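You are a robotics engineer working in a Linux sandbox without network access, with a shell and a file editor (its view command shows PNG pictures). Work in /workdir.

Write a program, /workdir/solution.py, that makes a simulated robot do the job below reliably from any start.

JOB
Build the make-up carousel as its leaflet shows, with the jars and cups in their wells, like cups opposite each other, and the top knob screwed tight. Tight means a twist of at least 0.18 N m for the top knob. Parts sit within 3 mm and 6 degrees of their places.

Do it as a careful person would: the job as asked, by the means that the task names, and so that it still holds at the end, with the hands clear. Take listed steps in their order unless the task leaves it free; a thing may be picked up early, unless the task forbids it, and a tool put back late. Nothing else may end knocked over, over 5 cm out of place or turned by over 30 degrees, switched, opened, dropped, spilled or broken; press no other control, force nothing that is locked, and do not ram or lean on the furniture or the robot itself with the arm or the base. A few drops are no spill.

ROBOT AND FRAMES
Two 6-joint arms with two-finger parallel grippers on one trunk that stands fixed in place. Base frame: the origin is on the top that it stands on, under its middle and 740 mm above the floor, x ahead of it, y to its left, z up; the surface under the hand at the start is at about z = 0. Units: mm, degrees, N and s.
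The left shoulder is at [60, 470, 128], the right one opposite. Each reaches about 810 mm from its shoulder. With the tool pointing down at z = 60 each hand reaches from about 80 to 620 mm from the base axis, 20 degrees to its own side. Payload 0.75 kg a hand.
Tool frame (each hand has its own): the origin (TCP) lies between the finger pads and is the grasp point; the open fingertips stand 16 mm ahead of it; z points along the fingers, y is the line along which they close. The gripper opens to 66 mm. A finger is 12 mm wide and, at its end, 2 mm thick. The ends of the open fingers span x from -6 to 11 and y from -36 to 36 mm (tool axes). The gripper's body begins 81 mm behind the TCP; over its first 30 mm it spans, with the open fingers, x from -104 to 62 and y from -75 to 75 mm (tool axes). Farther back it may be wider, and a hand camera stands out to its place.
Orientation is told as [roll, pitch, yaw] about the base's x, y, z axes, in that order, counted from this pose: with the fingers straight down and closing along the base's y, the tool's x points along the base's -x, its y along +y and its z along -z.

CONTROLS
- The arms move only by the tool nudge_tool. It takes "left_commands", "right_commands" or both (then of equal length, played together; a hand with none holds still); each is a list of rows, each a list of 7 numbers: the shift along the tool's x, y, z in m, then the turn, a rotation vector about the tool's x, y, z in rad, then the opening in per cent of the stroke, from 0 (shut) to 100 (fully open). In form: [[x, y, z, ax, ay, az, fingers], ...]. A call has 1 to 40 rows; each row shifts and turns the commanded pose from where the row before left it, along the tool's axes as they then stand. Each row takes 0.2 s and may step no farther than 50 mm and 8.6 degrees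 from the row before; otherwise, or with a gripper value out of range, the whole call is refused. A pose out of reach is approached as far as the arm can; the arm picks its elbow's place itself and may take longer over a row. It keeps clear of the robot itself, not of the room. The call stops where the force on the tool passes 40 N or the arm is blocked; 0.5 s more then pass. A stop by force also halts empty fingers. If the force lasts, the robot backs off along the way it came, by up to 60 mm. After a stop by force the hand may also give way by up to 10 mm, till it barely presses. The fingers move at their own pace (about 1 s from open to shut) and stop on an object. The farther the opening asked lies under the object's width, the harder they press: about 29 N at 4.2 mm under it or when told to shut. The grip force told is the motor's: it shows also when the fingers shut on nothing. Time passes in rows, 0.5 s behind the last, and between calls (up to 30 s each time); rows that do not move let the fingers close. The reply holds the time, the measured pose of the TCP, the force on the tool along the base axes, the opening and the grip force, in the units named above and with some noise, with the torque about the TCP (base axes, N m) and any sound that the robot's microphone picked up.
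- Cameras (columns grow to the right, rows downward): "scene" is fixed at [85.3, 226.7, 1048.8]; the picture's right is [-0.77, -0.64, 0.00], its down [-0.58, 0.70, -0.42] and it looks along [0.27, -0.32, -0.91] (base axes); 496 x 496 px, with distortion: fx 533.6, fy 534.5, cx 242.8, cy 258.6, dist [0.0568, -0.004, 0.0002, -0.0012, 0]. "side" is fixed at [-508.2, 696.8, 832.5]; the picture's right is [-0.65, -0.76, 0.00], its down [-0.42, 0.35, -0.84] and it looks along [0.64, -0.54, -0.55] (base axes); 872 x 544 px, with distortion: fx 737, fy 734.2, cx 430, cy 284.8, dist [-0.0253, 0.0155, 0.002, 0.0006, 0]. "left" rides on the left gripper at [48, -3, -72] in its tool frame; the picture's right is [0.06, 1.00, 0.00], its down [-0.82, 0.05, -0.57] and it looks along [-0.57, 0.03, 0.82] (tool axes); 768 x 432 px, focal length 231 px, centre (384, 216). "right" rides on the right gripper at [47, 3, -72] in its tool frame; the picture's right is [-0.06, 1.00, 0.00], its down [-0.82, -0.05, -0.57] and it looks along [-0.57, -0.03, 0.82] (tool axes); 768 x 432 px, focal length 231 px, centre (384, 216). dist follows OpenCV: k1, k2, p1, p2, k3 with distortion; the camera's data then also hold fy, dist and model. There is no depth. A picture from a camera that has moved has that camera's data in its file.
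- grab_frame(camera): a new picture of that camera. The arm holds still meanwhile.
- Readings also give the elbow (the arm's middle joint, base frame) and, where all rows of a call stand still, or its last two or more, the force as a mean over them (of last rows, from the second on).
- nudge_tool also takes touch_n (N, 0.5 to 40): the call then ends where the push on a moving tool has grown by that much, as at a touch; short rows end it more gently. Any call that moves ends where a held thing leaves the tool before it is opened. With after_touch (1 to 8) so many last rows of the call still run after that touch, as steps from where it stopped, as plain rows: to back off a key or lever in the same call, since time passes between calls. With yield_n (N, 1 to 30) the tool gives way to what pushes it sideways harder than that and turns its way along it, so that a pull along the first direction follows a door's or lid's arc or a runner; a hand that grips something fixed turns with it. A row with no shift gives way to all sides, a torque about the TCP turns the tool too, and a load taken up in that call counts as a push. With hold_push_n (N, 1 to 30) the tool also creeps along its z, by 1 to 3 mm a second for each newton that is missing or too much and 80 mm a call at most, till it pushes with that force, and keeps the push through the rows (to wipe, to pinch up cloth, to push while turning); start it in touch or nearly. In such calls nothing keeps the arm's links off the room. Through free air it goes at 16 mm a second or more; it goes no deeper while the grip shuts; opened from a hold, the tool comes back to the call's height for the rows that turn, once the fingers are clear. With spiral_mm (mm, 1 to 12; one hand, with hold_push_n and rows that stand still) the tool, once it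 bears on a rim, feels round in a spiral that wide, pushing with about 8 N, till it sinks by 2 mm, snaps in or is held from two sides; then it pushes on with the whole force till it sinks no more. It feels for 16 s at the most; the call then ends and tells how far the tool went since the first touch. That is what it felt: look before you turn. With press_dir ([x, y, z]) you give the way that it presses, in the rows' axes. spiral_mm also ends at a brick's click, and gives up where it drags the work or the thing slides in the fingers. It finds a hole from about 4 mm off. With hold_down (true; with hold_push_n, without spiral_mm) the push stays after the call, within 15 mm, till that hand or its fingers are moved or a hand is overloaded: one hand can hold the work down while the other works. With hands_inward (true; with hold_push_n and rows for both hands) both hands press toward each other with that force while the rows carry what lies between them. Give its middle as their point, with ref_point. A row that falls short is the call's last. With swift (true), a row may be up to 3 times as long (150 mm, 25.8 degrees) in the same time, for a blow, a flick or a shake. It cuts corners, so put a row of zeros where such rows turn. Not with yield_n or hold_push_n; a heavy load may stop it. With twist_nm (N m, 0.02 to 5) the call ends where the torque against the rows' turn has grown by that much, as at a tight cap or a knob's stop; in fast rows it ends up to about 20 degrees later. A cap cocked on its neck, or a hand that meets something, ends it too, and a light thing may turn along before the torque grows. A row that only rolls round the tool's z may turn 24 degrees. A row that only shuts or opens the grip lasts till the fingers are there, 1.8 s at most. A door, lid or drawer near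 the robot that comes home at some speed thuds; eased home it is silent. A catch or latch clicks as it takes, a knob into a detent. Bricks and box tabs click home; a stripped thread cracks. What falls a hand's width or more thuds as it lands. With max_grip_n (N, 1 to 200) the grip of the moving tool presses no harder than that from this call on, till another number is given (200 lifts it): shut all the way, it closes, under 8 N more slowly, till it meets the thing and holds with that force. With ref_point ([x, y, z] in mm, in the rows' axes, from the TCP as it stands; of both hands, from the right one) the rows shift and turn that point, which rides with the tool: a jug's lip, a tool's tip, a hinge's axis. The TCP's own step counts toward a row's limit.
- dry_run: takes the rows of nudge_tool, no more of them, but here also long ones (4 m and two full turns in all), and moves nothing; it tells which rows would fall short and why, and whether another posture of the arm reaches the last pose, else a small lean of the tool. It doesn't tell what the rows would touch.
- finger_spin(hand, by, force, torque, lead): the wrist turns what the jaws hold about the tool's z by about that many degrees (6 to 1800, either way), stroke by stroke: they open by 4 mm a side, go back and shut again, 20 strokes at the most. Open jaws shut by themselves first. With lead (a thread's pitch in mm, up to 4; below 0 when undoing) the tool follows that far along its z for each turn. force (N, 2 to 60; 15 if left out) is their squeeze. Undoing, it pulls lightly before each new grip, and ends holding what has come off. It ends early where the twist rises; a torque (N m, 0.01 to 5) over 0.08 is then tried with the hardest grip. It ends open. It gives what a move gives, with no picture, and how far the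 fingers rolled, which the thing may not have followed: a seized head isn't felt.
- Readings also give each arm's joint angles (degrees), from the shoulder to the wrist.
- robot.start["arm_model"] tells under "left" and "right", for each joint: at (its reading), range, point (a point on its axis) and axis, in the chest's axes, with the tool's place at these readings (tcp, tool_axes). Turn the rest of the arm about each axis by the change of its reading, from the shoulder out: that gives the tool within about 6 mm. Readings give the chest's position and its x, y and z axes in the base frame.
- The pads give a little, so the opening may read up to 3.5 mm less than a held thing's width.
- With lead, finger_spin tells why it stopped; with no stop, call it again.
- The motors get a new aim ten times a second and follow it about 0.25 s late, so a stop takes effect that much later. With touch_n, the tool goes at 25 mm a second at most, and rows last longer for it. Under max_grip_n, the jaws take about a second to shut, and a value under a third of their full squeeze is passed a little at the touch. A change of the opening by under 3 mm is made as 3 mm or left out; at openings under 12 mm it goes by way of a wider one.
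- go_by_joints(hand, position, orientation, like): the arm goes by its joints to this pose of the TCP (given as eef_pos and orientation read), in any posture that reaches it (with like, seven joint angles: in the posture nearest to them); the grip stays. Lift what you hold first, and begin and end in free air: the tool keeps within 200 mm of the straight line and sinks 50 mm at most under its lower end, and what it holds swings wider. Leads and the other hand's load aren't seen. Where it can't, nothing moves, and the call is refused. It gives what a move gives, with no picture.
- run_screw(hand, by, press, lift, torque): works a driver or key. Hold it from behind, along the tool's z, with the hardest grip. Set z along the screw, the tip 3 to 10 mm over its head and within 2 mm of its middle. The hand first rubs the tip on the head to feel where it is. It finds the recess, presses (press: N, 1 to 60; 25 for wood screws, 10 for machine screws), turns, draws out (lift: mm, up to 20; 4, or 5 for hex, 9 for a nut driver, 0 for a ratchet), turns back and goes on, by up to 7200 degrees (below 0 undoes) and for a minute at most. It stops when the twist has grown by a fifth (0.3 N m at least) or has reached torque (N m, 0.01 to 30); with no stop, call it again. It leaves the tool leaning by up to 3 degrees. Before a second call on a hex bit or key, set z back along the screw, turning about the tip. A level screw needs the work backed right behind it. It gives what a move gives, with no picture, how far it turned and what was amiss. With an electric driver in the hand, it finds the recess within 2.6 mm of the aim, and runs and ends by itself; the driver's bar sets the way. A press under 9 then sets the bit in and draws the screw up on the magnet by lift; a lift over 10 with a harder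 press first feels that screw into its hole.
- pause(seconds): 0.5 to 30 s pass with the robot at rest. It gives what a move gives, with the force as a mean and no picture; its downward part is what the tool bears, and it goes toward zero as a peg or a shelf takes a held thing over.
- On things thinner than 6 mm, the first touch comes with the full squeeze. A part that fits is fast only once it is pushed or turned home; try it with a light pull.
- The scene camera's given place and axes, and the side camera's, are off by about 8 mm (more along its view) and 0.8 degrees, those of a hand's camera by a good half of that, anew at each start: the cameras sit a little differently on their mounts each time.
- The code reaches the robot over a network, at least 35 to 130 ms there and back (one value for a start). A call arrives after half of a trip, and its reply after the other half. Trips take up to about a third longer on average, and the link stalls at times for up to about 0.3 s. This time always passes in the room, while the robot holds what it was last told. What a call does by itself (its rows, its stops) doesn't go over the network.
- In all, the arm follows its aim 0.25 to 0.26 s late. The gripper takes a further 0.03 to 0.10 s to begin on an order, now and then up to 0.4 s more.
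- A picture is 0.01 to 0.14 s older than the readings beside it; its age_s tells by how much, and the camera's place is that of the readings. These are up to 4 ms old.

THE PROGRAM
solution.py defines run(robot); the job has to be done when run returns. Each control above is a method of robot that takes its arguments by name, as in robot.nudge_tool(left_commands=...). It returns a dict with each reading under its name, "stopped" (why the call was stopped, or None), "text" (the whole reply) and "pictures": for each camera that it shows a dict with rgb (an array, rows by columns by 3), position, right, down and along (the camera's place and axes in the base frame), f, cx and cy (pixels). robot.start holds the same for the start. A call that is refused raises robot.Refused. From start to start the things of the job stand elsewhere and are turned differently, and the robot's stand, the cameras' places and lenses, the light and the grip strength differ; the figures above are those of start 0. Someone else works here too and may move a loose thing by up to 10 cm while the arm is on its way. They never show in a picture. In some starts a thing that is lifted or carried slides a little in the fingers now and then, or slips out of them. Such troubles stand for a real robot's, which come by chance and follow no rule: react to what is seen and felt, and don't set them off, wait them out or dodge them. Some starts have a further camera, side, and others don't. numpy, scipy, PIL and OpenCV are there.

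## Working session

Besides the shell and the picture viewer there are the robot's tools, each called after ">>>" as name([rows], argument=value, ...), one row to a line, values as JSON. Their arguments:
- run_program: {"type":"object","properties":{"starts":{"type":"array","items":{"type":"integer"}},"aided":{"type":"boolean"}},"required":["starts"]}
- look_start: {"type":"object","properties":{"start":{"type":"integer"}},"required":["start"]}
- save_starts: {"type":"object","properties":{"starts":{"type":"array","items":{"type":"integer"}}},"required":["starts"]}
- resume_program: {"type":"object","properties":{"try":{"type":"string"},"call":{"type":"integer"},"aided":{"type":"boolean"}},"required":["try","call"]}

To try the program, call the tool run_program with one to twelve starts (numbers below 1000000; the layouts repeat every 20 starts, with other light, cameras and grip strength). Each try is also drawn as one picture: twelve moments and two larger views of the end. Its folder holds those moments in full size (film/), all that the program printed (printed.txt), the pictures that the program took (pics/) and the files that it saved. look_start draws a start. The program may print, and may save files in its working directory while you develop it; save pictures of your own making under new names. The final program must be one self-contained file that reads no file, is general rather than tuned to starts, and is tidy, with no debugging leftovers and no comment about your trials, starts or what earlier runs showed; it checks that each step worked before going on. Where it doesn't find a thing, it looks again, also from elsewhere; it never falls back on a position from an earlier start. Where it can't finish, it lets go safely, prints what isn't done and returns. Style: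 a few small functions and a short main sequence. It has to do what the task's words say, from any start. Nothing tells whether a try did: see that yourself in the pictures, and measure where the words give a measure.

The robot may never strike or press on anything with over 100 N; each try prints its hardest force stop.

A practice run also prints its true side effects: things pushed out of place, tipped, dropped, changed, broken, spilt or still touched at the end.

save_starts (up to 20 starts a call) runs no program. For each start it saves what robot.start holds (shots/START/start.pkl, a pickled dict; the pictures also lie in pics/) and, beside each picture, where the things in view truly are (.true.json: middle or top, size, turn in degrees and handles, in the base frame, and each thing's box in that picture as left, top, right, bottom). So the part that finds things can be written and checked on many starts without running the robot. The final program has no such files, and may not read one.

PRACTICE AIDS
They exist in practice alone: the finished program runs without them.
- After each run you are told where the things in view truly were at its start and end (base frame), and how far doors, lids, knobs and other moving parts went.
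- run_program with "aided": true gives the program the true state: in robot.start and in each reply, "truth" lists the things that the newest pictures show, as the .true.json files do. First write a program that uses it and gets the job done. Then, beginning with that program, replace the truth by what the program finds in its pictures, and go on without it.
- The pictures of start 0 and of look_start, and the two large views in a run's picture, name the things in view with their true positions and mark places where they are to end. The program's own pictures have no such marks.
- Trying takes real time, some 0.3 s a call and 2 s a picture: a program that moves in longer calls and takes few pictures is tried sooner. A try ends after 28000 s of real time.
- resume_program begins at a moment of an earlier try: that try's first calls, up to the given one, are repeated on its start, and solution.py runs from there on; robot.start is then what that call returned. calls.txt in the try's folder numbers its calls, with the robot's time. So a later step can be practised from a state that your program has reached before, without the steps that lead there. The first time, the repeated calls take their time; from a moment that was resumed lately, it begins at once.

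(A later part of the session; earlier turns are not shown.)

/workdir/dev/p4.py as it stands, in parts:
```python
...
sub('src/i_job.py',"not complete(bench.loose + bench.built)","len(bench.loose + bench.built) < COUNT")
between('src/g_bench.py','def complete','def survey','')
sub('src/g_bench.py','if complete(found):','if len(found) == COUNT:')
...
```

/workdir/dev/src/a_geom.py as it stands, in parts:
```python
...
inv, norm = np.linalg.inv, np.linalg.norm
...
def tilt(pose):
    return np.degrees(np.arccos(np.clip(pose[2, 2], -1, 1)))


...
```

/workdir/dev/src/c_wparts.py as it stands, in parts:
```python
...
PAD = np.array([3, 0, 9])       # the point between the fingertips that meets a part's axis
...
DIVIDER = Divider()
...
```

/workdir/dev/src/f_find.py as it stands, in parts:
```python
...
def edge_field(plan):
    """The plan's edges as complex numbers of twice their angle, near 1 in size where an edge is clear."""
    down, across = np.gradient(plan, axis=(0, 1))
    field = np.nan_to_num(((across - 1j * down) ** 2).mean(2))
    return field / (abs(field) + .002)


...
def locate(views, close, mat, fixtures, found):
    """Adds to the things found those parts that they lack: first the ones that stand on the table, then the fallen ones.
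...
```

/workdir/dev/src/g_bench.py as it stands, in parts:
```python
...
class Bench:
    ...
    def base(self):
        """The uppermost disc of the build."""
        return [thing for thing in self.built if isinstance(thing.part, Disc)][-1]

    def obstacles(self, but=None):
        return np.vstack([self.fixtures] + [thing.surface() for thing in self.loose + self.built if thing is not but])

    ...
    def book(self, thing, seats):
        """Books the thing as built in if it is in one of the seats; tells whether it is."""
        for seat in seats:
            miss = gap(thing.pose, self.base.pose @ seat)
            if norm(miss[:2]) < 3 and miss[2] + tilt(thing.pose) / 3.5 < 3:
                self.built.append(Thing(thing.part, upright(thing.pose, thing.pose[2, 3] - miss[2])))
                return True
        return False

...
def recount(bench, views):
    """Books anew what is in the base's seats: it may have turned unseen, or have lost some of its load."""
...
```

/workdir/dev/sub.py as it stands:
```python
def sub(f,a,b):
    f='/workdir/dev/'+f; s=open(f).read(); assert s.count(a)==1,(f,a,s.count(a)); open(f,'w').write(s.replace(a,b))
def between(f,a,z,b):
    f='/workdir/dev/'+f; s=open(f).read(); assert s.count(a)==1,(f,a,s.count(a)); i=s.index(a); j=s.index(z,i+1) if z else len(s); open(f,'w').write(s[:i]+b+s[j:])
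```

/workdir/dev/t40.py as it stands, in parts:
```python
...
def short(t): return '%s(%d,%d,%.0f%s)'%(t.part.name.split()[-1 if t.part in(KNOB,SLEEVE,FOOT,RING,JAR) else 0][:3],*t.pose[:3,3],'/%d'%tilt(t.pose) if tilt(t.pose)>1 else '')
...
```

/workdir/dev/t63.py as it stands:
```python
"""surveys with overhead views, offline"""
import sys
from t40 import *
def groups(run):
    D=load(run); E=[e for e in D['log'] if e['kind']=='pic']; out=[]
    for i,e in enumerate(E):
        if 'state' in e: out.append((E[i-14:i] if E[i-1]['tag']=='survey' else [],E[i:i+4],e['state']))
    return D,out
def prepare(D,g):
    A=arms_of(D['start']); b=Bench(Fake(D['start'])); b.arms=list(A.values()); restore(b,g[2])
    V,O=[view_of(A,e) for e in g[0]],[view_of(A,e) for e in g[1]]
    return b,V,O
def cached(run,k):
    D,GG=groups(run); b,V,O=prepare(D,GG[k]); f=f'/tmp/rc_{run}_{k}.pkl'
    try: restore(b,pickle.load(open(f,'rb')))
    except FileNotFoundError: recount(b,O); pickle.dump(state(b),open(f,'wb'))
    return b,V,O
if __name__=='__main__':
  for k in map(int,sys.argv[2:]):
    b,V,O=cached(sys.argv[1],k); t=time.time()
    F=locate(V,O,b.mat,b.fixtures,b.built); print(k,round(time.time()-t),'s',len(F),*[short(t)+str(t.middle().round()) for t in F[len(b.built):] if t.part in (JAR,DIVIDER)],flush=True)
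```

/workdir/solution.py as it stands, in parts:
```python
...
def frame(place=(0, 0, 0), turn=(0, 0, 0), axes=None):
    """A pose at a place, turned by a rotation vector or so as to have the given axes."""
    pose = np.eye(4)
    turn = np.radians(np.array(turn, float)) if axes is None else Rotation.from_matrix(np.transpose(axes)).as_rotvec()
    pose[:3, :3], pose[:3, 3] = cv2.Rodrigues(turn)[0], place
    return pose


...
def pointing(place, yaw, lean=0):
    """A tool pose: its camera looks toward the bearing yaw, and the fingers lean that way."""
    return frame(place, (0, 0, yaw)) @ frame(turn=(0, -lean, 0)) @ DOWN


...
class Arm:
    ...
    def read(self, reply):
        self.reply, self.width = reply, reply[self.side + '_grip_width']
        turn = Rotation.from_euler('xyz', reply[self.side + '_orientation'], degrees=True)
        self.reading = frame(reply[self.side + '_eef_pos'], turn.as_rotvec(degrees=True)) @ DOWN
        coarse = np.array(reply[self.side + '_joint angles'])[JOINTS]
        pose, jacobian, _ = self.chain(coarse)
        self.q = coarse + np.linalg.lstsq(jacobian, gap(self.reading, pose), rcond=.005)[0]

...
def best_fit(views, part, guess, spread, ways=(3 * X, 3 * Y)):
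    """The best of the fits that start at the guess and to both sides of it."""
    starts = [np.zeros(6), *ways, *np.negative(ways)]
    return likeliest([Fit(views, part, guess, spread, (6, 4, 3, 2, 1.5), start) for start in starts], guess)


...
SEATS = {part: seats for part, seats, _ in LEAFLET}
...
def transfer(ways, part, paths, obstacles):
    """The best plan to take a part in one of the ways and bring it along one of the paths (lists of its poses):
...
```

```bash
cd /workdir/dev; cat src/a_geom.py src/b_arm.py src/c_view.py
```

```text
"""Builds the make-up carousel with two arms and their hand cameras. Units: mm, degrees, N."""
import contextlib
import functools
import itertools
import warnings

import cv2
import numpy as np
from scipy.ndimage import maximum_filter, maximum_filter1d, uniform_filter
from scipy.signal import fftconvolve
from scipy.spatial import KDTree, distance_matrix
from scipy.spatial.transform import Rotation

inv, norm = np.linalg.inv, np.linalg.norm
X, Y, _, ROLL, PITCH, YAW = np.eye(6)      # steps of a pose


class Trouble(Exception):
    """A step did not work out."""


# ---------------------------------------------------------------- poses (4 x 4 matrices)

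def frame(place=(0, 0, 0), turn=(0, 0, 0), axes=None):
    """A pose at a place, turned by a rotation vector or so as to have the given axes."""
    pose = np.eye(4)
    turn = np.radians(np.array(turn, float)) if axes is None else Rotation.from_matrix(np.transpose(axes)).as_rotvec()
    pose[:3, :3], pose[:3, 3] = cv2.Rodrigues(turn)[0], place
    return pose


def spin(angle):
    return frame(turn=(0, 0, angle))


def raised(pose, height):
    return frame((0, 0, height)) @ pose


def nudged(pose, step):
    """The pose shifted and turned about its own origin, along the base's axes."""
    return frame(pose[:3, 3] + step[:3], step[3:]) @ frame(-pose[:3, 3]) @ pose


def gap(goal, pose):
    """The step that nudges the pose onto the goal."""
    turn = Rotation.from_matrix(goal[:3, :3] @ pose[:3, :3].T).as_rotvec(degrees=True)
    return np.r_[goal[:3, 3] - pose[:3, 3], turn]


def carried(pose, points):
    return np.asarray(points, float) @ pose[:3, :3].T + pose[:3, 3]


def bearing(vector):
    return np.degrees(np.arctan2(vector[1], vector[0]))


def wrapped(angle, period=360):
    return (angle + period / 2) % period - period / 2


def tilt(pose):
    return np.degrees(np.arccos(np.clip(pose[2, 2], -1, 1)))


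DOWN = frame(turn=(0, 180, 0))


def pointing(place, yaw, lean=0):
    """A tool pose: its camera looks toward the bearing yaw, and the fingers lean that way."""
    return frame(place, (0, 0, yaw)) @ frame(turn=(0, -lean, 0)) @ DOWN


# ---------------------------------------------------------------- an arm

JOINTS = [0, 1, 3, 4, 5, 6]
STIFFNESS = np.radians([43, 265, 227, 78, 37, 10])      # N m a degree
FRICTION = np.array([.1, .15, .38, .15, .18, .16])      # degrees by which an unloaded joint trails
STRENGTH = 8        # N m; the shoulder cannot rise under more
BACKMOST = -26      # the shoulder's least angle: the elbow stays over the robot's own stand, off any wall
# What is learnt of an arm: joint offsets (6), the pose of its base (6) and that of its camera (6).
ERROR_SPREAD = np.array([1, .6, .6, 2.5, 2.5, 2.5, 4, 4, 2, .4, .4, .1, 4, 4, 8, .4, .4, .4])


class Arm:
    def __init__(self, robot, side):
        self.robot, self.side = robot, side
        start, model = robot.start, robot.start['arm_model'][side]
        chest = frame(start['chest position'], axes=start['chest axes'])
        self.zero = np.array(model['at'])[JOINTS]
        self.limits = np.array(model['range'])[JOINTS].T + [[4], [-4]]
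        self.limits[1, 4] -= 9      # a wrist bent to its limit is not where it reads
        self.pivots = carried(chest, np.array(model['point'])[JOINTS])
        self.axes = np.array(model['axis'])[JOINTS] @ chest[:3, :3].T
        self.axes /= norm(self.axes, axis=1, keepdims=True)
        self.tool = chest @ frame(model['tcp'], axes=model['tool_axes'])
        self.errors, self.bias, self.opening = np.zeros(len(ERROR_SPREAD)), np.zeros(6), 66
        self.white = np.zeros(2)        # its camera's colour cast
        self.press = 0                  # the force with which it is to bear down
        self.shunned = []               # poses at which the present step has failed
        self.read(start)
        self.hold(None)
        self.mount = inv(self.reading) @ camera_pose(start['pictures'][side])
        self.synchronise()

    def chain(self, q):
        """The tool's pose, its Jacobian (per degree) and the joints' places at these joint angles."""
        pose, axes, pivots = np.eye(4), np.zeros((6, 3)), np.zeros((6, 3))
        for j, angle in enumerate(q - self.zero):
            axes[j], pivots[j] = pose[:3, :3] @ self.axes[j], carried(pose, self.pivots[j])
            link = frame(turn=self.axes[j] * angle)
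            link[:3, 3] = self.pivots[j] - link[:3, :3] @ self.pivots[j]
            pose = pose @ link
        pose = pose @ self.tool
        return pose, np.vstack([np.radians(np.cross(axes, pose[:3, 3] - pivots).T), axes.T]), pivots

    def true_pose(self, q, errors=None):
        """Where the tool really is when the motors read q."""
        errors = self.errors if errors is None else errors
        return frame(self.pivots[0] + errors[6:9], errors[9:12]) @ frame(-self.pivots[0]) @ self.chain(q + errors[:6])[0]

    def camera(self, q, errors=None):
        errors = self.errors if errors is None else errors
        return self.true_pose(q, errors) @ self.mount @ frame(errors[12:15], errors[15:])

    def nearest(self, goal, q=None):
        """The joint angles that bring the tool nearest to the goal; its place counts before its direction."""
        if q is None:
            waist = bearing(goal[:3, 3] - self.pivots[0]) - bearing(self.pivots[4] - self.pivots[0])
            q = np.array([self.zero[0] + wrapped(waist) * self.axes[0, 2], 10, 70, 0, 90, 0])
            pose, jacobian, _ = self.chain(q)
            q[5] = gap(goal, pose)[3:] @ jacobian[3:, 5]
        weight = np.array([1, 1, 1, .4, .4, .4])
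        for _ in range(15):
            error, jacobian = gap(goal, self.true_pose(q)) * weight, self.chain(q)[1] * weight[:, None]
            for _ in range(2):
                step = np.linalg.solve(jacobian.T @ jacobian + .002 * np.eye(6), jacobian.T @ error)
                jacobian *= (q != np.where(step > 0, self.limits[1], self.limits[0]))
            if abs(step).max() < .005:
                break
            q = np.clip(q + step * min(1, 25 / abs(step).max()), *self.limits)
        return q

    def solve(self, goal, q=None):
        """The joint angles that put the tool at the goal, or None."""
        q = self.nearest(goal, q)
        return q if norm(gap(goal, self.true_pose(q))) < .3 else None

    def order(self, control, **details):
        try:
            self.read(control(**details))
        except self.robot.Refused as refusal:
            raise Trouble(f'the {self.side} arm refused: {refusal}') from None

    def read(self, reply):
        self.reply, self.width = reply, reply[self.side + '_grip_width']
        turn = Rotation.from_euler('xyz', reply[self.side + '_orientation'], degrees=True)
        self.reading = frame(reply[self.side + '_eef_pos'], turn.as_rotvec(degrees=True)) @ DOWN
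        coarse = np.array(reply[self.side + '_joint angles'])[JOINTS]
        pose, jacobian, _ = self.chain(coarse)
        self.q = coarse + np.linalg.lstsq(jacobian, gap(self.reading, pose), rcond=.005)[0]

    @property
    def pose(self):
        return self.true_pose(self.q)

    def hold(self, thing, grasp=None):
        """Notes the part in the hand, its pose in the tool's frame and where it came from.
        Stretched out under a heavy one, the shoulder is too weak to rise, so it is not asked to."""
        self.part, self.held, self.source = (thing.part, inv(self.pose) @ thing.pose, thing.pose) if thing else (None,) * 3
        self.limits[0, 1] = BACKMOST
        if thing:
            self.held[1, 3] -= carried(self.held @ grasp, PAD)[1]     # the fingers centre it
            if self.torques(self.q, self.part.weight)[1] > STRENGTH:
                self.limits[0, 1] = self.q[1]

    def torques(self, q, load):
        """What the joints bear in this posture, with this load on the tool."""
        pose, jacobian, pivots = self.chain(q)
        tcp, shoulder, elbow, wrist = pose[:3, 3], pivots[1], pivots[2], pivots[4]
        sink = np.c_[jacobian[4], -jacobian[3], np.zeros(6)] / 1000
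        weights = (8, (shoulder + elbow) / 2, 1), (5.5, (elbow + wrist) / 2, 2), (6.2, .55 * wrist + .45 * tcp, 5), (load, tcp, 5)
        return sum(weight * ((at - pivots) * sink).sum(1) * (np.arange(6) <= last) for weight, at, last in weights)

    def slack(self, q):
        """The command that holds the joints at q, and how far it may stray before they move."""
        sag = self.torques(q, (self.part.weight if self.part else 0) - self.press) / STIFFNESS
        return q - sag - self.bias, FRICTION + abs(sag) * [0, .5, 0, 0, 0, 0]

    def synchronise(self, aim=None):
        """Makes the commanded pose a known one: at the start, after a stop, and when many rows have added up."""
        self.aim = self.chain(self.slack(self.q)[0])[0] if aim is None else aim
        angles = Rotation.from_matrix((self.aim @ DOWN)[:3, :3]).as_euler('xyz', degrees=True)
        self.order(self.robot.go_by_joints, hand=self.side, position=self.aim[:3, 3].tolist(), orientation=angles.tolist(),
                   like=self.reply[self.side + '_joint angles'])

    def play(self, commands, **options):
        """Sends joint commands, one a row."""
        rows = []
        for q in commands:
            aim = self.chain(q)[0]
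            step = gap(inv(self.aim) @ aim, np.eye(4))
            rows.append([*(step[:3] / 1000).tolist(), *np.radians(step[3:]).tolist(), float(min(self.opening / .66, 100))])
            self.aim = aim
        for first in range(0, len(rows), 40):
            self.order(self.robot.nudge_tool, **{self.side + '_commands': rows[first:first + 40]}, **options)
            if self.reply['stopped']:
                reason = self.reply['stopped']
                self.synchronise()
                raise Trouble(f'the {self.side} arm was stopped: {reason}')

    def line(self, goal, pace):
        """Postures, a pace apart, that take the tool in a straight line to the goal."""
        end, origin = self.nearest(goal), self.pose[:3, 3]
        count = int(max(norm(goal[:3, 3] - origin) / pace, abs(end - self.q).max() / 8)) + 1
        postures = []
        for share in np.arange(1, count + 1) / count:
            blend = self.q + share * (end - self.q)
            way = self.true_pose(blend)
            way[:3, 3] = origin + share * (goal[:3, 3] - origin)
            postures.append(self.nearest(way, blend))
        return postures

    def follow(self, postures, dwell=3):
        """Goes through the postures, leading each joint by its friction."""
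        commands = []
        for first, last in zip([self.q] + postures, postures):
            step = gap(self.chain(last)[0], self.chain(first)[0])
            count = int(max(norm(step[:3]) / 33, norm(step[3:]) / 6, abs(last - first).max() / 9)) + 1
            for q in np.linspace(first, last, count + 1)[1:]:
                middle, band = self.slack(q)
                commands.append(middle + band * np.clip((last - first) / .1, -1, 1))
        self.play(commands + commands[-1:] * dwell + [middle])

    def move(self, goal, pace=30):
        self.follow(self.line(goal, pace))

    def arrive(self, goal):
        """Ends a free move at the goal, and learns from it how far the joints rest off their aim."""
        self.synchronise(self.aim)
        self.move(goal, 20)
        if norm(gap(goal, self.pose)[:3]) > 25:
            raise Trouble(f'the {self.side} arm does not get where it is sent')
        self.bias += .25 * np.clip(self.q - self.nearest(goal), -.4, .4)

    def settle(self, goal, within):
        """Goes to the goal, then shakes waist and wrist free of their friction till the load is right over its place."""
        self.move(goal, 6)
        point, free = self.held if self.part else frame(PAD), [0, 4]
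        aim, trim = self.nearest(goal), 0
        for attempt in range(6):
            miss = (goal @ point - self.pose @ point)[:2, 3]
            if norm(miss) < within:
                break
            levers = [(self.true_pose(self.q + change) @ point - self.pose @ point)[:2, 3] for change in np.eye(6)[free]]
            step = np.linalg.solve(np.transpose(levers), miss)
            trim += .35 * step * (attempt > 0)
            aim[free] = self.q[free] + step + trim
            middle, band = self.slack(aim)
            swing = np.zeros(6)
            swing[free] = band[free] * np.sign(step)
            self.play([middle + swing * size for size in (4, -3.2, 2.5, -2, 1.6, -1.3, 1, 0)])

    def grip(self, opening, force=200):
        """Sets the fingers to an opening in mm, pressing no harder than the force."""
        self.opening = opening
        self.play([self.slack(self.q)[0]] * 7, max_grip_n=force)

    def grips(self, width=None):
        """Whether the fingers are shut on a thing of that width, or on the held one."""
        width = width or self.part.span(inv(self.held))
        return max(width - 4, 1.2) < self.width < width + 2.5

    def look(self):
        return View(self, self.robot.grab_frame(camera=self.side)['pictures'][self.side])


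# ---------------------------------------------------------------- pictures and outlines

TINT = 2    # marks those points of an outline where the part's tint ends, whatever the brightness does
# A finger's hull: tool x, distance out from its pad, tool z.
FINGER = np.array([(9, 0, 16), (-2, 0, 16), (9, 3, 16), (18, 12, -32), (26, 10, -50), (27, 50, -50), (-14, 0, -90), (-14, 50, -90)])


def camera_pose(picture):
    return frame(picture['position'], axes=[picture[axis] for axis in ('right', 'down', 'along')])


class View:
    """A picture of a hand's camera, with that camera's true pose."""

    def __init__(self, arm, picture):
        self.arm, self.q, self.width, self.held = arm, arm.q, arm.width, arm.part
        self.rgb = picture['rgb'].astype(np.float32)
        self.focal, self.middle = picture['f'], np.array([picture['cx'], picture['cy']]) - .5
        self.place()

    def place(self):
        self.pose, tool = self.arm.camera(self.q), self.arm.true_pose(self.q)
        self.free = np.pad(np.ones(np.array(self.rgb.shape[:2]) - 8, np.uint8), 4)
        for side in (1, -1):
            self.cover(carried(tool, (FINGER + [0, self.width / 2, 0]) * [1, side, 1]))

    def cover(self, points):
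        """Leaves out the part of the picture that these points span."""
        hull = cv2.convexHull(self.project(points).astype(np.int32))
        cv2.fillConvexPoly(self.free, hull, 0)
        cv2.polylines(self.free, [hull], True, 0, 8)

    def project(self, points):
        local = carried(inv(self.pose), points)
        return np.clip(local[..., :2] / np.maximum(local[..., 2:], 1) * self.focal + self.middle, -9e3, 9e3)

    def sample(self, pixels, image=None, method=cv2.INTER_CUBIC):
        grid = pixels.reshape(len(pixels), -1, 2).astype(np.float32)
        values = cv2.remap(self.rgb if image is None else image, grid, None, method)
        return values.reshape(*pixels.shape[:-1], -1)

    def shows(self, pixels):
        return self.sample(pixels, self.free, cv2.INTER_NEAREST)[..., 0] > 0

    def edges(self, part, pose, reach):
        """For each point of the part's outline: how it moves with the pose, how far off an edge is, and how strong."""
        outline = part.outline(carried(inv(pose), self.pose[:3, 3]))
        if part is not self.held and tilt(pose) < 20:
            outline = outline[outline[:, 2] >= part.sunk]
        points = carried(pose, outline[:, :3])
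        pixels = self.project(points)
        along = self.project(carried(pose, outline[:, :3] + .2 * outline[:, 3:6])) - pixels
        along /= norm(along, axis=1, keepdims=True) + 1e-9
        across = along[:, ::-1] * [-1, 1]
        steps = np.arange(-reach - 1, reach + 1.1, .5)
        line = pixels[:, None] + steps[:, None] * across[:, None]
        colours = sum(self.sample(line + k * along[:, None]) for k in (-1, 0, 1)) / 3
        kind, tinted = outline[:, 6:7], outline[:, 6] == TINT
        outward = np.sign(((pixels - self.project(Thing(part, pose).middle())) * across).sum(1, keepdims=True))
        colours[tinted] = 60 * norm(self.tint(colours[tinted]) - part.tint, axis=2, keepdims=True).clip(.13, .3)
        kind = np.where(tinted[:, None], outward, kind)
        change, steps = colours[:, 2:] - colours[:, :-2], steps[2:-2]
        slope = np.where(abs(kind) == 1, np.maximum(change.mean(2) * kind, 0), np.sqrt((change ** 2).mean(2)))
        before, here, after = slope[:, :-2], slope[:, 1:-1], slope[:, 2:]
        peaks = here * (here >= before) * (here > after) * np.exp(-.5 * (steps / reach) ** 2)
        best = np.arange(len(outline)), peaks.argmax(1)
        shift = steps[best[1]] + .25 * (before - after)[best] / np.minimum((before - 2 * here + after)[best], -1e-6)
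        strength = here[best] * (peaks[best] > 0) / (colours.mean((1, 2)) + 30)
        local = carried(inv(self.pose), points)
        depth = np.maximum(local[:, 2:], 1)
        pull = np.c_[across, -(across * local[:, :2] / depth).sum(1)] * self.focal / depth @ self.pose[:3, :3].T
        jacobian = np.c_[pull, np.radians(np.cross(points - pose[:3, 3], pull))]
        return jacobian, shift, np.where(self.shows(pixels) | tinted & (part is self.held), strength, np.nan)

    def shows_reversed(self, thing):
        """Whether the thing's ends are the other way round than thought; an opening is darker than its rim."""
        height, *radii = thing.part.mouth
        eye = carried(inv(thing.pose), self.pose[:3, 3])
        end = thing.part.height * (eye[2] > thing.part.height / 2)
        inside, rim = np.log(self.sample(self.project(carried(thing.pose, [arc(r, end, 0)[:, :3] for r in radii]))).clip(0) + 5)
        return abs(eye[2] - end) > .4 * norm(eye[:2]) and (np.median(rim - inside) > .17) != (end == height)

    def tint(self, colours):
        """Log red and log blue over green."""
        shade = np.log(colours.clip(0) + 5)
        return shade[..., ::2] - shade[..., 1:2] - self.arm.white

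    def tints(self, points):
        pixels = self.project(points)
        return self.tint(self.sample(pixels)[self.shows(pixels)])


class Fit:
    """Moves a part's outline, by about the spread at most, onto the edges in the views.
    seen is the share of it that is in view, support the share of that which lies on edges,
    and evidence weighs the points that do against those that do not."""

    def __init__(self, views, part, guess, spread, reaches=(8, 5, 3, 2, 1.5), start=np.zeros(6)):
        self.view, self.part, self.pose = views[0], part, nudged(guess, start)
        prior = np.diag(1 / np.array(spread, float) ** 2)
        for reach in reaches:
            jacobian, shift, strength = map(np.concatenate, zip(*(view.edges(part, self.pose, reach) for view in views)))
            step, strayed, clear = np.zeros(6), gap(self.pose, guess), strength > .03
            for scale in np.maximum([reach, reach / 2, reach / 4, reach / 5], .35):
                weight = clear / (1 + ((shift - jacobian @ step) / scale) ** 2) / max(1, reach / 2) ** 2
                self.information = jacobian.T @ (jacobian * weight[:, None])
                step = np.linalg.solve(self.information + prior, jacobian.T @ (weight * shift) - prior @ strayed)
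            self.pose = nudged(self.pose, step)
        seen = np.isfinite(strength)
        self.seen, self.support = seen.mean(), (clear & (abs(shift - jacobian @ step) < .8)).sum() / max(seen.sum(), 1)
        self.evidence = (self.support - .5) * seen.sum()


def likeliest(fits, guess):
    return max(fits, key=lambda fit: fit.support - .01 * norm(gap(fit.pose, guess)[:3]))


def best_fit(views, part, guess, spread, ways=(3 * X, 3 * Y)):
    """The best of the fits that start at the guess and to both sides of it."""
    starts = [np.zeros(6), *ways, *np.negative(ways)]
    return likeliest([Fit(views, part, guess, spread, (6, 4, 3, 2, 1.5), start) for start in starts], guess)
```

```bash
cd /workdir/dev; python3 - <<'E'
from sub import sub
sub('src/g_bench.py',"if norm(miss[:2]) < 3 and miss[2] + tilt(thing.pose) / 3.5 < 3:","if norm(miss[:2]) < 5 and -6 < miss[2] < 3 - tilt(thing.pose) / 3.5:")
sub('src/g_bench.py','''"""Books the thing as built in if it is in one of the seats; tells whether it is."""''','''"""Books the thing as built in if it is in one of the seats, level and at the right height; tells whether it is."""''')
E
cat off.py | head -30; rm -f /tmp/rc_*.pkl; nproc
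cat > t70.py <<'E'
import sys
from t63 import *
run=sys.argv[1]; D,GG=groups(run)
for k in map(int,sys.argv[2:]):
    b,V,O=prepare(D,GG[k]); n=len(b.built); recount(b,O); print(run,k,'recount',n,'->',len(b.built),[t.part.name[:3] for t in b.built[3:]],flush=True)
    if V:
        t=time.time(); F=locate(V,O,b.mat,b.fixtures,b.built); print('   ',round(time.time()-t),'s',len(F),*[short(t) for t in F[len(b.built):]],flush=True)
E
(python3 t70.py 049_start152 0 1 2 & python3 t70.py 049_start158 0 1 2 & python3 t70.py 049_start151 0 1 & python3 t70.py 049_start148 0 & wait)
```

```text
"""offline use of the sources"""
import glob
from scipy.optimize import least_squares
from show import load,grid,zoom
for f in sorted(glob.glob('/workdir/dev/src/*.py')): exec(compile(open(f).read(),f,'exec'))
exec(open('/workdir/dev/dbg.py').read())
def arms_of(start): return {s:Arm(Fake(start),s) for s in ('left','right')}
def view_of(arms,e,errors=True):
    if "rgb" not in e["pic"]: e=dict(e,pic=dict(e["pic"],rgb=cv2.imread(e["file"])[...,::-1]))
    if "white" in e: arms[e["side"]].white=e["white"]
    a=arms[e['side']]; a.q=e['q']; a.width=e.get('width',e.get('w'))
    if errors and 'errors' in e and len(e['errors'])==len(a.errors): a.errors=e['errors']
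    return View(a,e['pic'])
def draw(v,items=(),c=None,half=None,s=1,mask=True,gain=1):
    im=np.clip(v.rgb*gain,0,255).astype(np.uint8)
    if c is None: c,half=(384,216),(384,216)
    elif len(c)==3: c=v.project(np.array(c,float))
    hx,hy=(half,half) if np.isscalar(half) else half
    if mask: im[cv2.morphologyEx(v.free,cv2.MORPH_GRADIENT,np.ones((2,2)))>0]=(0,255,0)
    im=zoom(im,c,half,s)
    for (o,T),col in zip(items,itertools.cycle([(255,0,0),(0,255,255),(255,255,0),(255,0,255)])):
        for u in (v.project(carried(T,o[:,:3]))-[c[0]-hx,c[1]-hy])*s:
            if abs(u).max()<5000: cv2.circle(im,tuple(int(x) for x in np.round(u*8)),7,col,-1,cv2.LINE_AA,3)
    return im
class Kinematic:
    """robot stand-in: follows commands exactly, shows the start pictures"""
    class Refused(Exception): pass
    def __init__(s,n):
        s.start=pickle.load(open(f'/workdir/shots/{n}/start.pkl','rb')); s.r=dict(s.start); s.a=arms_of(s.start); s.T={k:a.reading for k,a in s.a.items()}; s.q={k:a.q for k,a in s.a.items()}; s.calls=0
    def put(s,k,T):
2
049_start151 0 recount 1 -> 1 []
049_start152 0 recount 9 -> 9 ['pow', 'pow', 'div', 'div', 'div', 'div']
049_start148 0 recount 10 -> 10 ['pow', 'pow', 'pow', 'div', 'div', 'div', 'div']
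049_start158 0 recount 9 -> 9 ['pow', 'pow', 'div', 'div', 'div', 'div']
    15 s 19 sma(444,-229,8) tal(284,-121,8) tal(305,-433,8) low(208,-379,0) low(302,-211,8) jar(209,311,0) kno(285,-30,8) sle(475,373,8) col(273,30,8)
    15 s 19 sma(439,-184,8) tal(289,-114,8) tal(158,-258,0) low(334,-253,8) low(277,-394,8) jar(279,274,8) jar(217,282,0) kno(271,-46,8) sle(479,408,8) col(290,98,8)
049_start158 1 recount 11 -> 10 ['div', 'div', 'pow', 'pow', 'pow', 'div', 'div']
049_start158 2 recount 12 -> 11 ['spa', 'div', 'pow', 'pow', 'pow', 'div', 'div', 'div']
    63 s 19 sma(444,-180,8) tal(283,-105,8) tal(113,-304,0) low(326,-266,8) jar(201,374,0) jar(336,286,8) kno(342,-180,8) sle(454,420,8) col(337,-118,8) low(251,-403,8/27)
    92 s 19 lar(425,237,8) sma(439,-186,8) div(409,-336,11) div(364,-336,11) div(454,-337,11) div(499,-337,11) rin(180,157,0) tal(295,-365,8) tal(288,-126,8) low(276,-215,8) jar(368,114,8) jar(271,372,8) jar(289,277,8) jar(276,183,8) kno(271,-48,8) sle(425,422,8) col(272,74,8) low(235,-310,5/18)
049_start152 1 recount 11 -> 10 ['pow', 'pow', 'div', 'pow', 'div', 'div', 'div']
049_start151 1 recount 11 -> 11 ['div', 'div', 'pow', 'div', 'pow', 'pow', 'pow', 'div']
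049_start152 2 recount 12 -> 11 ['spa', 'pow', 'div', 'pow', 'pow', 'div', 'div', 'div']
```

```bash
cd /workdir/dev; cat src/c_wparts.py src/d_cal.py src/e_plan.py; cat src/*.py > ../solution.py; python3 -m pyflakes ../solution.py 2>&1 | head; awk 'length>135' ../solution.py | wc -l
```

```text
# ---------------------------------------------------------------- the parts (origin: middle of the underside)

WHITE, GREY, BROWN, BRASS = (0, 0), (0, .06), (.27, -.24), (.15, -.35)
PINK, TEAL, PURPLE = (.35, .12), (-.53, .03), (.23, .44)
LEANS = (0, -12, 12, -24, 24)
PAD = np.array([3, 0, 9])       # the point between the fingertips that meets a part's axis
CORNER = np.array([9, 0, 16])   # the fingertips' corner on the camera's side


def arc(radius, height, sign, centre=(0, 0), count=40, middle=0, half=np.pi):
    """Outline rows: point, tangent and contrast (1: brighter outside, -1: brighter inside, 0: either)."""
    angle = middle + half * ((np.arange(count) + .5) / count * 2 - 1)
    cos, sin, one = np.cos(angle), np.sin(angle), np.ones(count)
    return np.c_[centre[0] + radius * cos, centre[1] + radius * sin, height * one, -sin, cos, 0 * one, sign * one]


def segment(first, last, count, kind=0):
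    first, last = np.array(first, float), np.array(last, float)
    share = (np.arange(count)[:, None] + .5) / count
    return np.c_[first + share * (last - first), np.tile((last - first) / norm(last - first), (count, 1)), np.full(count, kind)]


class Part:
    """A round part. It is taken across its width, at the height grip, with the fingers at one of the leans."""
    spins = turns = range(0, 360, 20)       # the turns that make no difference to the hand, and to the part's seat

    def __init__(self, name, count, tint, radius, height, grip, bands=(), circles=(), leans=LEANS, squeeze=200, weight=.2,
                 sunk=0, underside=None, mouth=None):
        self.name, self.count, self.tint, self.underside = name, count, tint, underside or tint
        self.radius, self.height, self.width, self.grip = radius, height, 2 * radius, grip
        self.bands, self.circles = bands, list(circles)     # heights of the edges round its side; edges on its top
        self.sunk = sunk                                    # how much of it a well or a slot hides
        self.mouth = mouth                                  # of an opening in one end: height, a radius in it and one on its rim
        self.leans, self.squeeze, self.weight = leans, squeeze, weight

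    def grasps(self, leans):
        """Poses of the tool in the part's frame."""
        heights = [self.grip + min(abs(lean), 24) / 12 if abs(lean) <= 90 else self.height - self.grip for lean in leans]
        return [pointing((0, 0, height), 0, lean) @ frame(-PAD) for height, lean in zip(heights, leans)]

    def span(self, grasp):
        return self.width

    def outline(self, eye):
        """The edges that show from the eye, a point in the part's own frame."""
        toward = np.arctan2(eye[1], eye[0])
        half = np.arccos(min(1, self.radius / norm(eye[:2])))
        low, high = self.bands[0], self.bands[-1]
        edges = self.circles * int(eye[2] > self.height)
        for height in self.bands:
            if height == high < eye[2] or height == low > eye[2]:
                edges.append(arc(self.radius, height, 0, count=48))
            elif half > .5:
                edges.append(arc(self.radius, height, 0, count=16, middle=toward, half=half))
        if half > .5:
            for x, y in arc(self.radius, 0, 0, count=2, middle=toward, half=2 * half)[:, :2]:
                edges.append(segment((x, y, low), (x, y, high), int((high - low) / 3)))
        return np.vstack(edges or [arc(self.radius, high, 0)])

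    def surface(self):
        return np.vstack([arc(self.radius, z, 0, count=16)[:, :3] for z in np.linspace(0, self.height, 4)])

    def patch(self, pose):
        """Points that show its colour from any side, and that tint."""
        height, tint = (self.height - 3, self.tint) if tilt(pose) < 135 else (3, self.underside)
        return carried(pose, arc(.65 * self.radius, height, 0, count=12)[:, :3]), tint

    def resting(self, turn, yaw=0):
        """Its pose when it is tipped by that turn and rests on the origin."""
        pose = spin(yaw) @ frame(turn=turn) @ frame((0, 0, -self.height / 2))
        return raised(pose, -carried(pose, self.surface())[:, 2].min())

    def stances(self, fallen):
        """Poses in which it may rest on the origin: upright; if fallen, also askew, on its side or upside down."""
        askew = [self.resting((0, 18, 0), yaw) for yaw in range(0, 360, 90)]
        lying = [self.resting((0, 90, 0), yaw) for yaw in range(0, 360, 15) if self.height > self.radius]
        return [np.eye(4)] + (askew + lying + [self.resting((0, 180, 0))] * (self.height > 20)) * fallen


class Disc(Part):
    """A wide, white part with a stem in its middle, by which it is taken."""

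    def __init__(self, name, radius, height, stem, grip, circles, weight):
        super().__init__(name, 1, WHITE, radius, height, grip, circles=circles, leans=[0], weight=weight)
        self.width = 2 * stem
        if len(circles) > 1:
            self.turns = range(0, 360, 90)

    def outline(self, eye):
        sides = arc(self.width / 2, 0, 0, count=2, middle=np.arctan2(eye[1], eye[0]))[:, :2]
        post = [segment((x, y, 26), (x, y, 140), 24) for x, y in sides if self.height > 140]
        return np.vstack(self.circles + post)

    def patch(self, pose):
        return carried(pose, arc(.65 * self.radius, 6, 0, count=12)[:, :3]), self.tint

    def stances(self, fallen):
        tips = [(0, 0, 0)] + [(8, 0, 0), (-8, 0, 0), (0, 8, 0), (0, -8, 0)] * fallen
        return [self.resting(tip, yaw) for tip in tips for yaw in range(0, 90 if len(self.circles) > 1 else 1, 10)]

    def surface(self):
        stem = [arc(self.width / 2, z, 0, count=6)[:, :3] for z in np.linspace(self.height, 20, self.height // 8)]
        return np.vstack(stem + [arc(self.radius, z, 0, count=48)[:, :3] for z in np.linspace(0, self.circles[0][0, 2], 4)])


class Divider(Part):
    """A plate. It is taken by its faces; lying flat, by its long edges with a corner of the fingertips."""
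    spins = turns = (0, 180)

    def __init__(self):
        super().__init__('divider', 4, PINK, 35.7, 40, 31, leans=(-10, 0, 10, 20), sunk=14)
        self.width = 4

    def grasps(self, leans):
        faces = [frame((10, 0, self.grip), (0, lean, 0)) @ pointing((0, 0, 0), yaw) @ frame(-PAD) for yaw in (0, 180) for lean in leans]
        edges = [spin(yaw) @ pointing((x, 0, -1), 0, lean) @ frame(-CORNER)
                 for yaw in (0, 180) for x, lean in ((-16, 35), (-16, 45), (0, 45))]
        return faces + [inv(self.resting((90, 0, 0))) @ grasp for grasp in edges if max(leans) > 90]

    def span(self, grasp):
        return self.height if abs(grasp[2, 1]) > .7 else self.width

    def outline(self, eye):
        centre, half = np.array([0, 0, self.height / 2]), np.array([self.radius, self.width / 2, self.height / 2])
        near, facing = half * np.where(eye < centre, -1, 1), abs(eye - centre) > half + (6.3, 13, 6)
        edges = []
        for along, count in enumerate((20, 3 if facing[1] else 10, 15)):
            for signs in itertools.product((1, -1), repeat=2):
                faces = (np.insert(signs, along, 0) > 0) & facing
                if faces.any():
                    tip = along == 1 and faces.sum() == 1       # the corners are bevelled
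                    ends = [centre + near * np.insert(signs, along, end) * (1, 1, 1 - .05 * tip) for end in (1, -1)]
                    edges.append(segment(*ends, count, TINT * tip))
        return np.vstack(edges or [segment(centre + near, centre - near, 10)])

    def patch(self, pose):
        return carried(pose, segment((-30, 0, 22), (30, 0, 22), 12)[:, :3]), self.tint

    def stances(self, fallen):
        yaws = range(0, 180, 10)
        if not fallen:
            return [raised(spin(yaw), 3) for yaw in yaws]
        turns = [(0, pitch, 0) for pitch in (-25, 25, 90)] + [(roll, 0, 0) for roll in range(-60, 91, 30)]
        return [self.resting(turn, yaw) for turn in turns for yaw in yaws]

    def surface(self):
        return np.array(list(itertools.product(np.linspace(-1, 1, 9) * self.radius, (-2, 2), (0, 20, 40))))


def tier(name, radius, height, rim, hub, pitch, well, well_top):
    circles = [arc(radius, rim, -1, count=160), arc(radius - 3.2, rim, 1, count=100),
               arc(hub, height, -1, count=36), arc(4.5, height, 1, count=24)]
    for centre in arc(pitch, 0, 0, count=4)[:, :2]:
        circles += [arc(well, well_top, 1, centre, 32), arc(well + 3, well_top, -1, centre, 32)]
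    return Disc(name, radius, height, hub, height - 6, circles, radius / 70)


FOOT = Disc('foot', 70, 166, 4, 120, [arc(70, 11.3, -1, count=160)], 6)
LARGE = tier('large tier', 90, 62, 18.1, 13, 56, 17.1, 9.4)
SMALL = tier('small tier', 68, 42, 11.1, 11, 43, 17.4, 10.3)
RING = Part('bearing ring', 1, GREY, 24, 10, 8.5, (0, 10), [arc(5.3, 10, 0, count=16)])
SLEEVE = Part('spacer sleeve', 1, PINK, 12.5, 16, 10, (0, 16), [arc(4.5, 14.5, 0, count=16)])
COLLAR = Part('collar', 1, BRASS, 12, 9, 8.5, (0, 9), [arc(4.5, 8, 0, count=16)])
KNOB = Part('top knob', 1, BRASS, 15, 24.3, 15, (7, 20.8), [arc(12, 24.3, 0)], leans=[0], mouth=(0, 3.5, 6))
JAR = Part('powder jar', 4, GREY, 16.4, 29, 22, (2, 20, 28.8), squeeze=20, sunk=7, underside=BROWN)
TALL = Part('tall cup', 2, TEAL, 17, 38, 26, (1.5, 38), [arc(15, 38, 0)], squeeze=15, sunk=7, mouth=(38, 12.5, 16))
LOW = Part('low cup', 2, PURPLE, 17, 26, 19, (1.5, 26), [arc(15, 26, 0)], squeeze=15, sunk=7, mouth=(26, 12.5, 16))
DIVIDER = Divider()
PARTS = (LARGE, SMALL, FOOT, DIVIDER, RING, TALL, LOW, JAR, KNOB, SLEEVE, COLLAR)
COUNT = sum(part.count for part in PARTS)


class Thing:
    def __init__(self, part, pose):
        self.part, self.pose = part, pose

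    def surface(self):
        return carried(self.pose, self.part.surface())

    def middle(self):
        return carried(self.pose, (0, 0, self.part.height / 2))


def lacks(things, part):
    return sum(thing.part is part for thing in things) < part.count


# ---------------------------------------------------------------- learning the arms' errors

MAT = 8     # height of the mat that the parts lie on


def upright(pose, height):
    return frame((*pose[:2, 3], height), (0, 0, bearing(pose[:, 0])))


def calibrate(arms, sightings):
    """Fits the arms' errors to sightings (fits) of tiers that stand still on the mat.
    Gives the tiers' poses and the typical miss."""
    things = {fit.part: upright(fit.pose, MAT) for fit in sightings}
    size, unsteadiness = len(ERROR_SPREAD), np.diag([.2] * 3 + [.07] * 3) ** 2
    seen = [inv(fit.view.pose) @ fit.pose @ spin(90 * round(bearing((inv(fit.pose) @ things[fit.part])[:, 0]) / 90))
            for fit in sightings]
    prior = np.r_[np.tile(1 / ERROR_SPREAD ** 2, len(arms)), np.full(3 * len(things), 1e-4)]
    for sweep in range(6):
        normal = np.diag(prior)
        gradient = prior * np.r_[np.ravel([arm.errors for arm in arms]), np.zeros(3 * len(things))]
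        for fit, relative in zip(sightings, seen):
            arm, thing = fit.view.arm, len(arms) * size + 3 * list(things).index(fit.part)
            miss, *varied = (gap(arm.camera(fit.view.q, arm.errors + change) @ relative, things[fit.part])
                             for change in .01 * np.eye(size + 1, size, -1))
            jacobian = np.zeros((6, len(prior)))
            jacobian[:, arms.index(arm) * size:][:, :size] = (varied - miss).T / .01
            jacobian[[0, 1, 5], [thing, thing + 1, thing + 2]] = -1
            weight = fit.information @ inv(np.eye(6) + unsteadiness @ fit.information)
            weight /= 1 + (sweep > 1) * (miss @ weight @ miss) / 16
            normal, gradient = normal + jacobian.T @ weight @ jacobian, gradient + jacobian.T @ weight @ miss
        step = -np.linalg.solve(normal, gradient)
        for arm, change in zip(arms, step[:len(arms) * size].reshape(-1, size)):
            arm.errors = arm.errors + change
        for part, (east, north, turn) in zip(list(things), step[len(arms) * size:].reshape(-1, 3)):
            things[part] = nudged(things[part], np.array([east, north, 0, 0, 0, turn]))
    for fit, relative in zip(sightings, seen):
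        fit.view.place()
        fit.pose = fit.view.pose @ relative
    return things, np.percentile([norm((fit.pose - things[fit.part])[:3, 3]) for fit in sightings], 70)


# ---------------------------------------------------------------- keeping clear of things

# Boxes round the hand, as x, y and z ranges; the fingers' y counts from their pads.
FINGER_BOXES = np.array([[(-8 + end / 4, 14 - end / 4), (0, np.interp(end, [-50, -20, 0, 16], [25, 17, 9, 2])), (end, start)]
                         for start, end in itertools.pairwise([16, 10, 4, -2, -9, -17, -27, -45, -81])])
BODY_BOXES = np.array([[(-37, 30), (-77, 77), (-110, -81)], [(25, 63), (-12, 12), (-95, -72)],
                       [(-116, -37), (-23, 23), (-142, -95)], [(-40, 40), (-40, 40), (-225, -110)]], float)
CRUISE = 45     # the small parts that lie about are no higher


def clearance(tool, opening, obstacles):
    """How far the hand keeps from the obstacles' points; the table counts for all but the fingertips."""
    fingers = FINGER_BOXES + np.array([0, opening / 2, 0])[:, None]
    boxes = np.concatenate([fingers, fingers * [[1], [-1], [1]], BODY_BOXES])
    middle, half = boxes.mean(2), abs(np.diff(boxes)[..., 0]) / 2
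    lowest = (carried(tool, middle)[:, 2] - half @ abs(tool[2, :3]))[middle[:, 2] < 0]
    local = carried(inv(tool), obstacles)
    local = local[(abs(local - [-25, 0, -105]) < [120, 107, 150]).all(1)]
    distance = (abs(local[:, None] - middle) - half).max(2)
    return min(distance.min(initial=30), lowest.min() - MAT + 4)


def headroom(arm, tool, obstacles):
    """How far the hand and what it holds keep from the obstacles and from the table."""
    room = min(tool[2, 3] - 16 - CRUISE, clearance(tool, arm.width if arm.part else 66, obstacles))
    if arm.part:
        pose = tool @ arm.held
        x, y, z = carried(inv(pose), obstacles).T
        distance = np.max([np.hypot(x, y) - arm.part.radius, -z, z - arm.part.height], 0)
        room = min(room, distance.min(), carried(pose, arm.part.surface())[:, 2].min() - CRUISE)
    return room


def safe_height(arm, q, obstacles):
    """The height to which the tool has to rise from this posture to travel freely."""
    pose, rooms = arm.true_pose(q), []
    while not rooms or rooms[-1] < 20 and pose[2, 3] + 10 * len(rooms) < 330:
        q = arm.nearest(raised(pose, 10 * len(rooms)), q)
        rooms.append(headroom(arm, arm.true_pose(q), obstacles))
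    return pose[2, 3] + 10 * np.argmax(np.array(rooms) > max(rooms) - 4)


def travel(arm, goal, obstacles):
    """Takes the tool to the goal: up, over whatever is in the way, and down."""
    postures = [arm.q] + arm.line(raised(goal, 10), 28)
    poses = [arm.true_pose(q) for q in postures]
    heights = maximum_filter1d([safe_height(arm, q, obstacles) for q in postures], 3)
    heights = np.minimum(np.maximum.accumulate(heights), np.maximum.accumulate(heights[::-1])[::-1])
    lifts = heights - [pose[2, 3] for pose in poses]
    way = [(0, lift) for lift in np.arange(25, lifts[0], 25)] + list(enumerate(lifts))
    arm.follow([arm.nearest(raised(poses[i], lift), postures[i]) for i, lift in way], dwell=0)
    arm.arrive(goal)


def ease(arm, tools, opening, obstacles):
    """A score for working the tool through these poses; 0 is ideal."""
    if tilt(tools[0] @ DOWN) > 62 or abs(tools[0][2, 1]) > .72:
        return -np.inf
    postures, room = [None], 12
    for tool in tools:
        room = min(room, clearance(tool, opening, obstacles))
        postures.append(arm.solve(tool, postures[-1]) if room > 1 else None)
        if postures[-1] is None:
            return -np.inf
    q = np.array(postures[1:])
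    forearm = np.linspace(*arm.chain(q[0])[2][[2, 4]], 8)
    if distance_matrix(forearm, obstacles).min() < 60:
        return -np.inf
    strain = np.maximum(0, [q[:, 4].max() - 108, 30 - q[:, 4].min(), (48 - q[:, 2].min()) * .7, (q[:, 2].max() - 140) * 4,
                            abs(q[:, 3]).max() - 40, abs(q[:, 5]).max() - 150])
    failures = sum(norm(step[:3]) < 50 and norm(step[3:]) < 20 for step in (gap(tools[0], pose) for pose in arm.shunned))
    return 40 / 12 - 40 / room - strain.sum() / 2 - abs(q[0, 5]) / 200 - 30 * abs(tools[0][2, 1]) - 8 * failures


def best(options):
    """Of options that begin with their score, the best; None if none is possible."""
    return max((option for option in options if option and option[0] > -np.inf), key=lambda option: option[0], default=None)


def block(low, high, step=12):
    """Points on the top and the sides of a box."""
    axes = [np.linspace(a, b, int((b - a) / step) + 2) for a, b in zip(low, high)]
    points = np.array(list(itertools.product(*axes)))
    return points[np.isclose(points, low)[:, :2].any(1) | np.isclose(points, high).any(1)]
python3.13: No module named pyflakes
4
```

```bash
cd /workdir/dev; awk 'length>132 {print FILENAME":"FNR": "$0}' src/*.py; python3 - <<'E'
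import ast,builtins,collections
t=ast.parse(open('/workdir/solution.py').read())
loads=collections.Counter(); stores=set(); attrs=collections.Counter(); defs=[]
for n in ast.walk(t):
    if isinstance(n,ast.Name): (loads.update([n.id]) if isinstance(n.ctx,ast.Load) else stores.add(n.id))
    elif isinstance(n,ast.Attribute) and isinstance(n.ctx,ast.Load): attrs[n.attr]+=1
    elif isinstance(n,(ast.FunctionDef,ast.ClassDef)): stores.add(n.name); defs.append(n.name)
    elif isinstance(n,ast.arg): stores.add(n.arg)
    elif isinstance(n,ast.alias): stores.add((n.asname or n.name).split('.')[0])
    elif isinstance(n,ast.ExceptHandler) and n.name: stores.add(n.name)
print('undefined',[k for k in loads if k not in stores and not hasattr(builtins,k)])
print('unused',[k for k in stores if not loads[k] and not attrs[k]])
E
```

```text
src/c_wparts.py:117:         faces = [frame((10, 0, self.grip), (0, lean, 0)) @ pointing((0, 0, 0), yaw) @ frame(-PAD) for yaw in (0, 180) for lean in leans]
src/f_find.py:102:         return edge_field(plan) * maximum_filter(np.minimum(*(norm(tints - tint, axis=2) for tint in (part.tint, part.underside))) < .25, 5)
src/g_bench.py:164:     fits = [best_fit([view], part, pose, [8, 8, 2, .7, .7, 2], (6 * X, 6 * Y, 12 * Y)) for view in views for part, pose in tiers.items()]
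src/g_bench.py:188:         return sum(min(6, *(norm((pose @ seat - fit.pose)[:3, 3]) for seat in SEATS[fit.part])) for fit in fits if fit.part is not DIVIDER)
src/i_job.py:53:         plan = transfer(ways, thing.part, [[bench.base.pose @ seat @ step for step in way] for seat in seats], bench.obstacles(thing))
undefined []
unused ['run', '_']
```

```bash
cd /workdir/dev; python3 - <<'E'
from sub import sub
sub('src/c_wparts.py',"        faces = [frame((10, 0, self.grip), (0, lean, 0)) @ pointing((0, 0, 0), yaw) @ frame(-PAD) for yaw in (0, 180) for lean in leans]",
"        faces = [frame((10, 0, self.grip), (0, lean, 0)) @ pointing((0, 0, 0), yaw) @ frame(-PAD)\n                 for yaw in (0, 180) for lean in leans]")
sub('src/f_find.py',"        return edge_field(plan) * maximum_filter(np.minimum(*(norm(tints - tint, axis=2) for tint in (part.tint, part.underside))) < .25, 5)",
"        alike = np.minimum(*(norm(tints - tint, axis=2) for tint in (part.tint, part.underside))) < .25\n        return edge_field(plan) * maximum_filter(alike, 5)")
sub('src/g_bench.py',"    fits = [best_fit([view], part, pose, [8, 8, 2, .7, .7, 2], (6 * X, 6 * Y, 12 * Y)) for view in views for part, pose in tiers.items()]",
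"    fits = [best_fit([view], part, pose, [8, 8, 2, .7, .7, 2], (6 * X, 6 * Y, 12 * Y))\n            for view in views for part, pose in tiers.items()]")
sub('src/g_bench.py',"        return sum(min(6, *(norm((pose @ seat - fit.pose)[:3, 3]) for seat in SEATS[fit.part])) for fit in fits if fit.part is not DIVIDER)",
"        return sum(min(6, *(norm((pose @ seat - fit.pose)[:3, 3]) for seat in SEATS[fit.part]))\n                   for fit in fits if fit.part is not DIVIDER)")
sub('src/i_job.py',"        plan = transfer(ways, thing.part, [[bench.base.pose @ seat @ step for step in way] for seat in seats], bench.obstacles(thing))",
"        paths = [[bench.base.pose @ seat @ step for step in way] for seat in seats]\n        plan = transfer(ways, thing.part, paths, bench.obstacles(thing))")
E
cat src/*.py > ../solution.py; python3 -m py_compile ../solution.py; rm -rf ../__pycache__; cp -r src src_bak13; head -c 1500 dry.py; (timeout 400 python3 dry.py "" 5 2>&1 | tail -5 & timeout 400 python3 t70.py 049_start158 0 & wait)
```

```text
"""kinematic dry run of the whole job with the things of a real survey"""
import sys,os,off
from off import *
G=off.__dict__
class Sure:
    def __init__(s,views,part,guess,*a): s.view,s.part,s.pose,s.guess,s.support,s.seen=views[0],part,guess,guess,1,1; FITS[:]=[s]; ALL.append(s); del ALL[:-40]
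G['Fit']=Sure; G['best_fit']=lambda v,p,g,*a: Sure(v,p,g)
View.shows_reversed=lambda v,t: False
Arm.grips=lambda a,p=None: True
B=[None]; WORST={}
def fake_survey(bench,yaws):
    B[0]=bench; D=pickle.load(open(f'/workdir/dev/lay/{N}.pkl','rb')); bench.mat=D['mat']; bench.fixtures=fixtures(bench.mat)
    if not bench.built and not bench.loose: bench.loose=[Thing(NAMED[n],p) for n,p in D['loose']]
G['survey']=fake_survey; G['recount']=lambda *a:None
def fake_stroke(arm,tool,press):
    arm.move(tool); k=B[0].built[-1]; k.pose=raised(k.pose,-3); return 2.3*((k.pose-B[0].base.pose)[2,3]<53)
G['stroke']=fake_stroke
_grip=Arm.grip
def grip(a,o,*k):
    _grip(a,o,*k)
Arm.grip=grip
_put=Kinematic.put
def put(s,k,T):
    _put(s,k,T); b=B[0]
    if b:
        a=b.arms[k=='right']; tool=a.chain(s.q[k]+(s.q[k]-a.slack(s.q[k])[0]))[0]
        near=[t for t in b.loose+b.built if norm((t.pose@frame((0,0,t.part.grip))-tool)[:3,3])<30 and not a.part]
        c=clearance(tool,a.part.width if a.part else a.opening,b.obstacles(near[0] if near else None))
        if c<WORST.get(TAG[0],(2,))[0] and norm(tool[:2,3]-SITE)>25: WORST[TAG[0]]=(round(c,1),tool[:3,3].round())
Kinematic.put=put
G['told']=lambda w049_start158 0 recount 9 -> 9 ['pow', 'pow', 'div', 'div', 'div', 'div']
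    6 s 19 sma(439,-184,8) tal(289,-114,8) tal(158,-258,0) low(334,-253,8) low(277,-394,8) jar(279,274,8) jar(217,282,0) kno(271,-46,8) sle(479,408,8) col(290,98,8)
== layout 5
The carousel is built and its knob is tight.
SUMMARY t 1048.4000000000838 cpu 83 steps 20
dry 84 s {}
```

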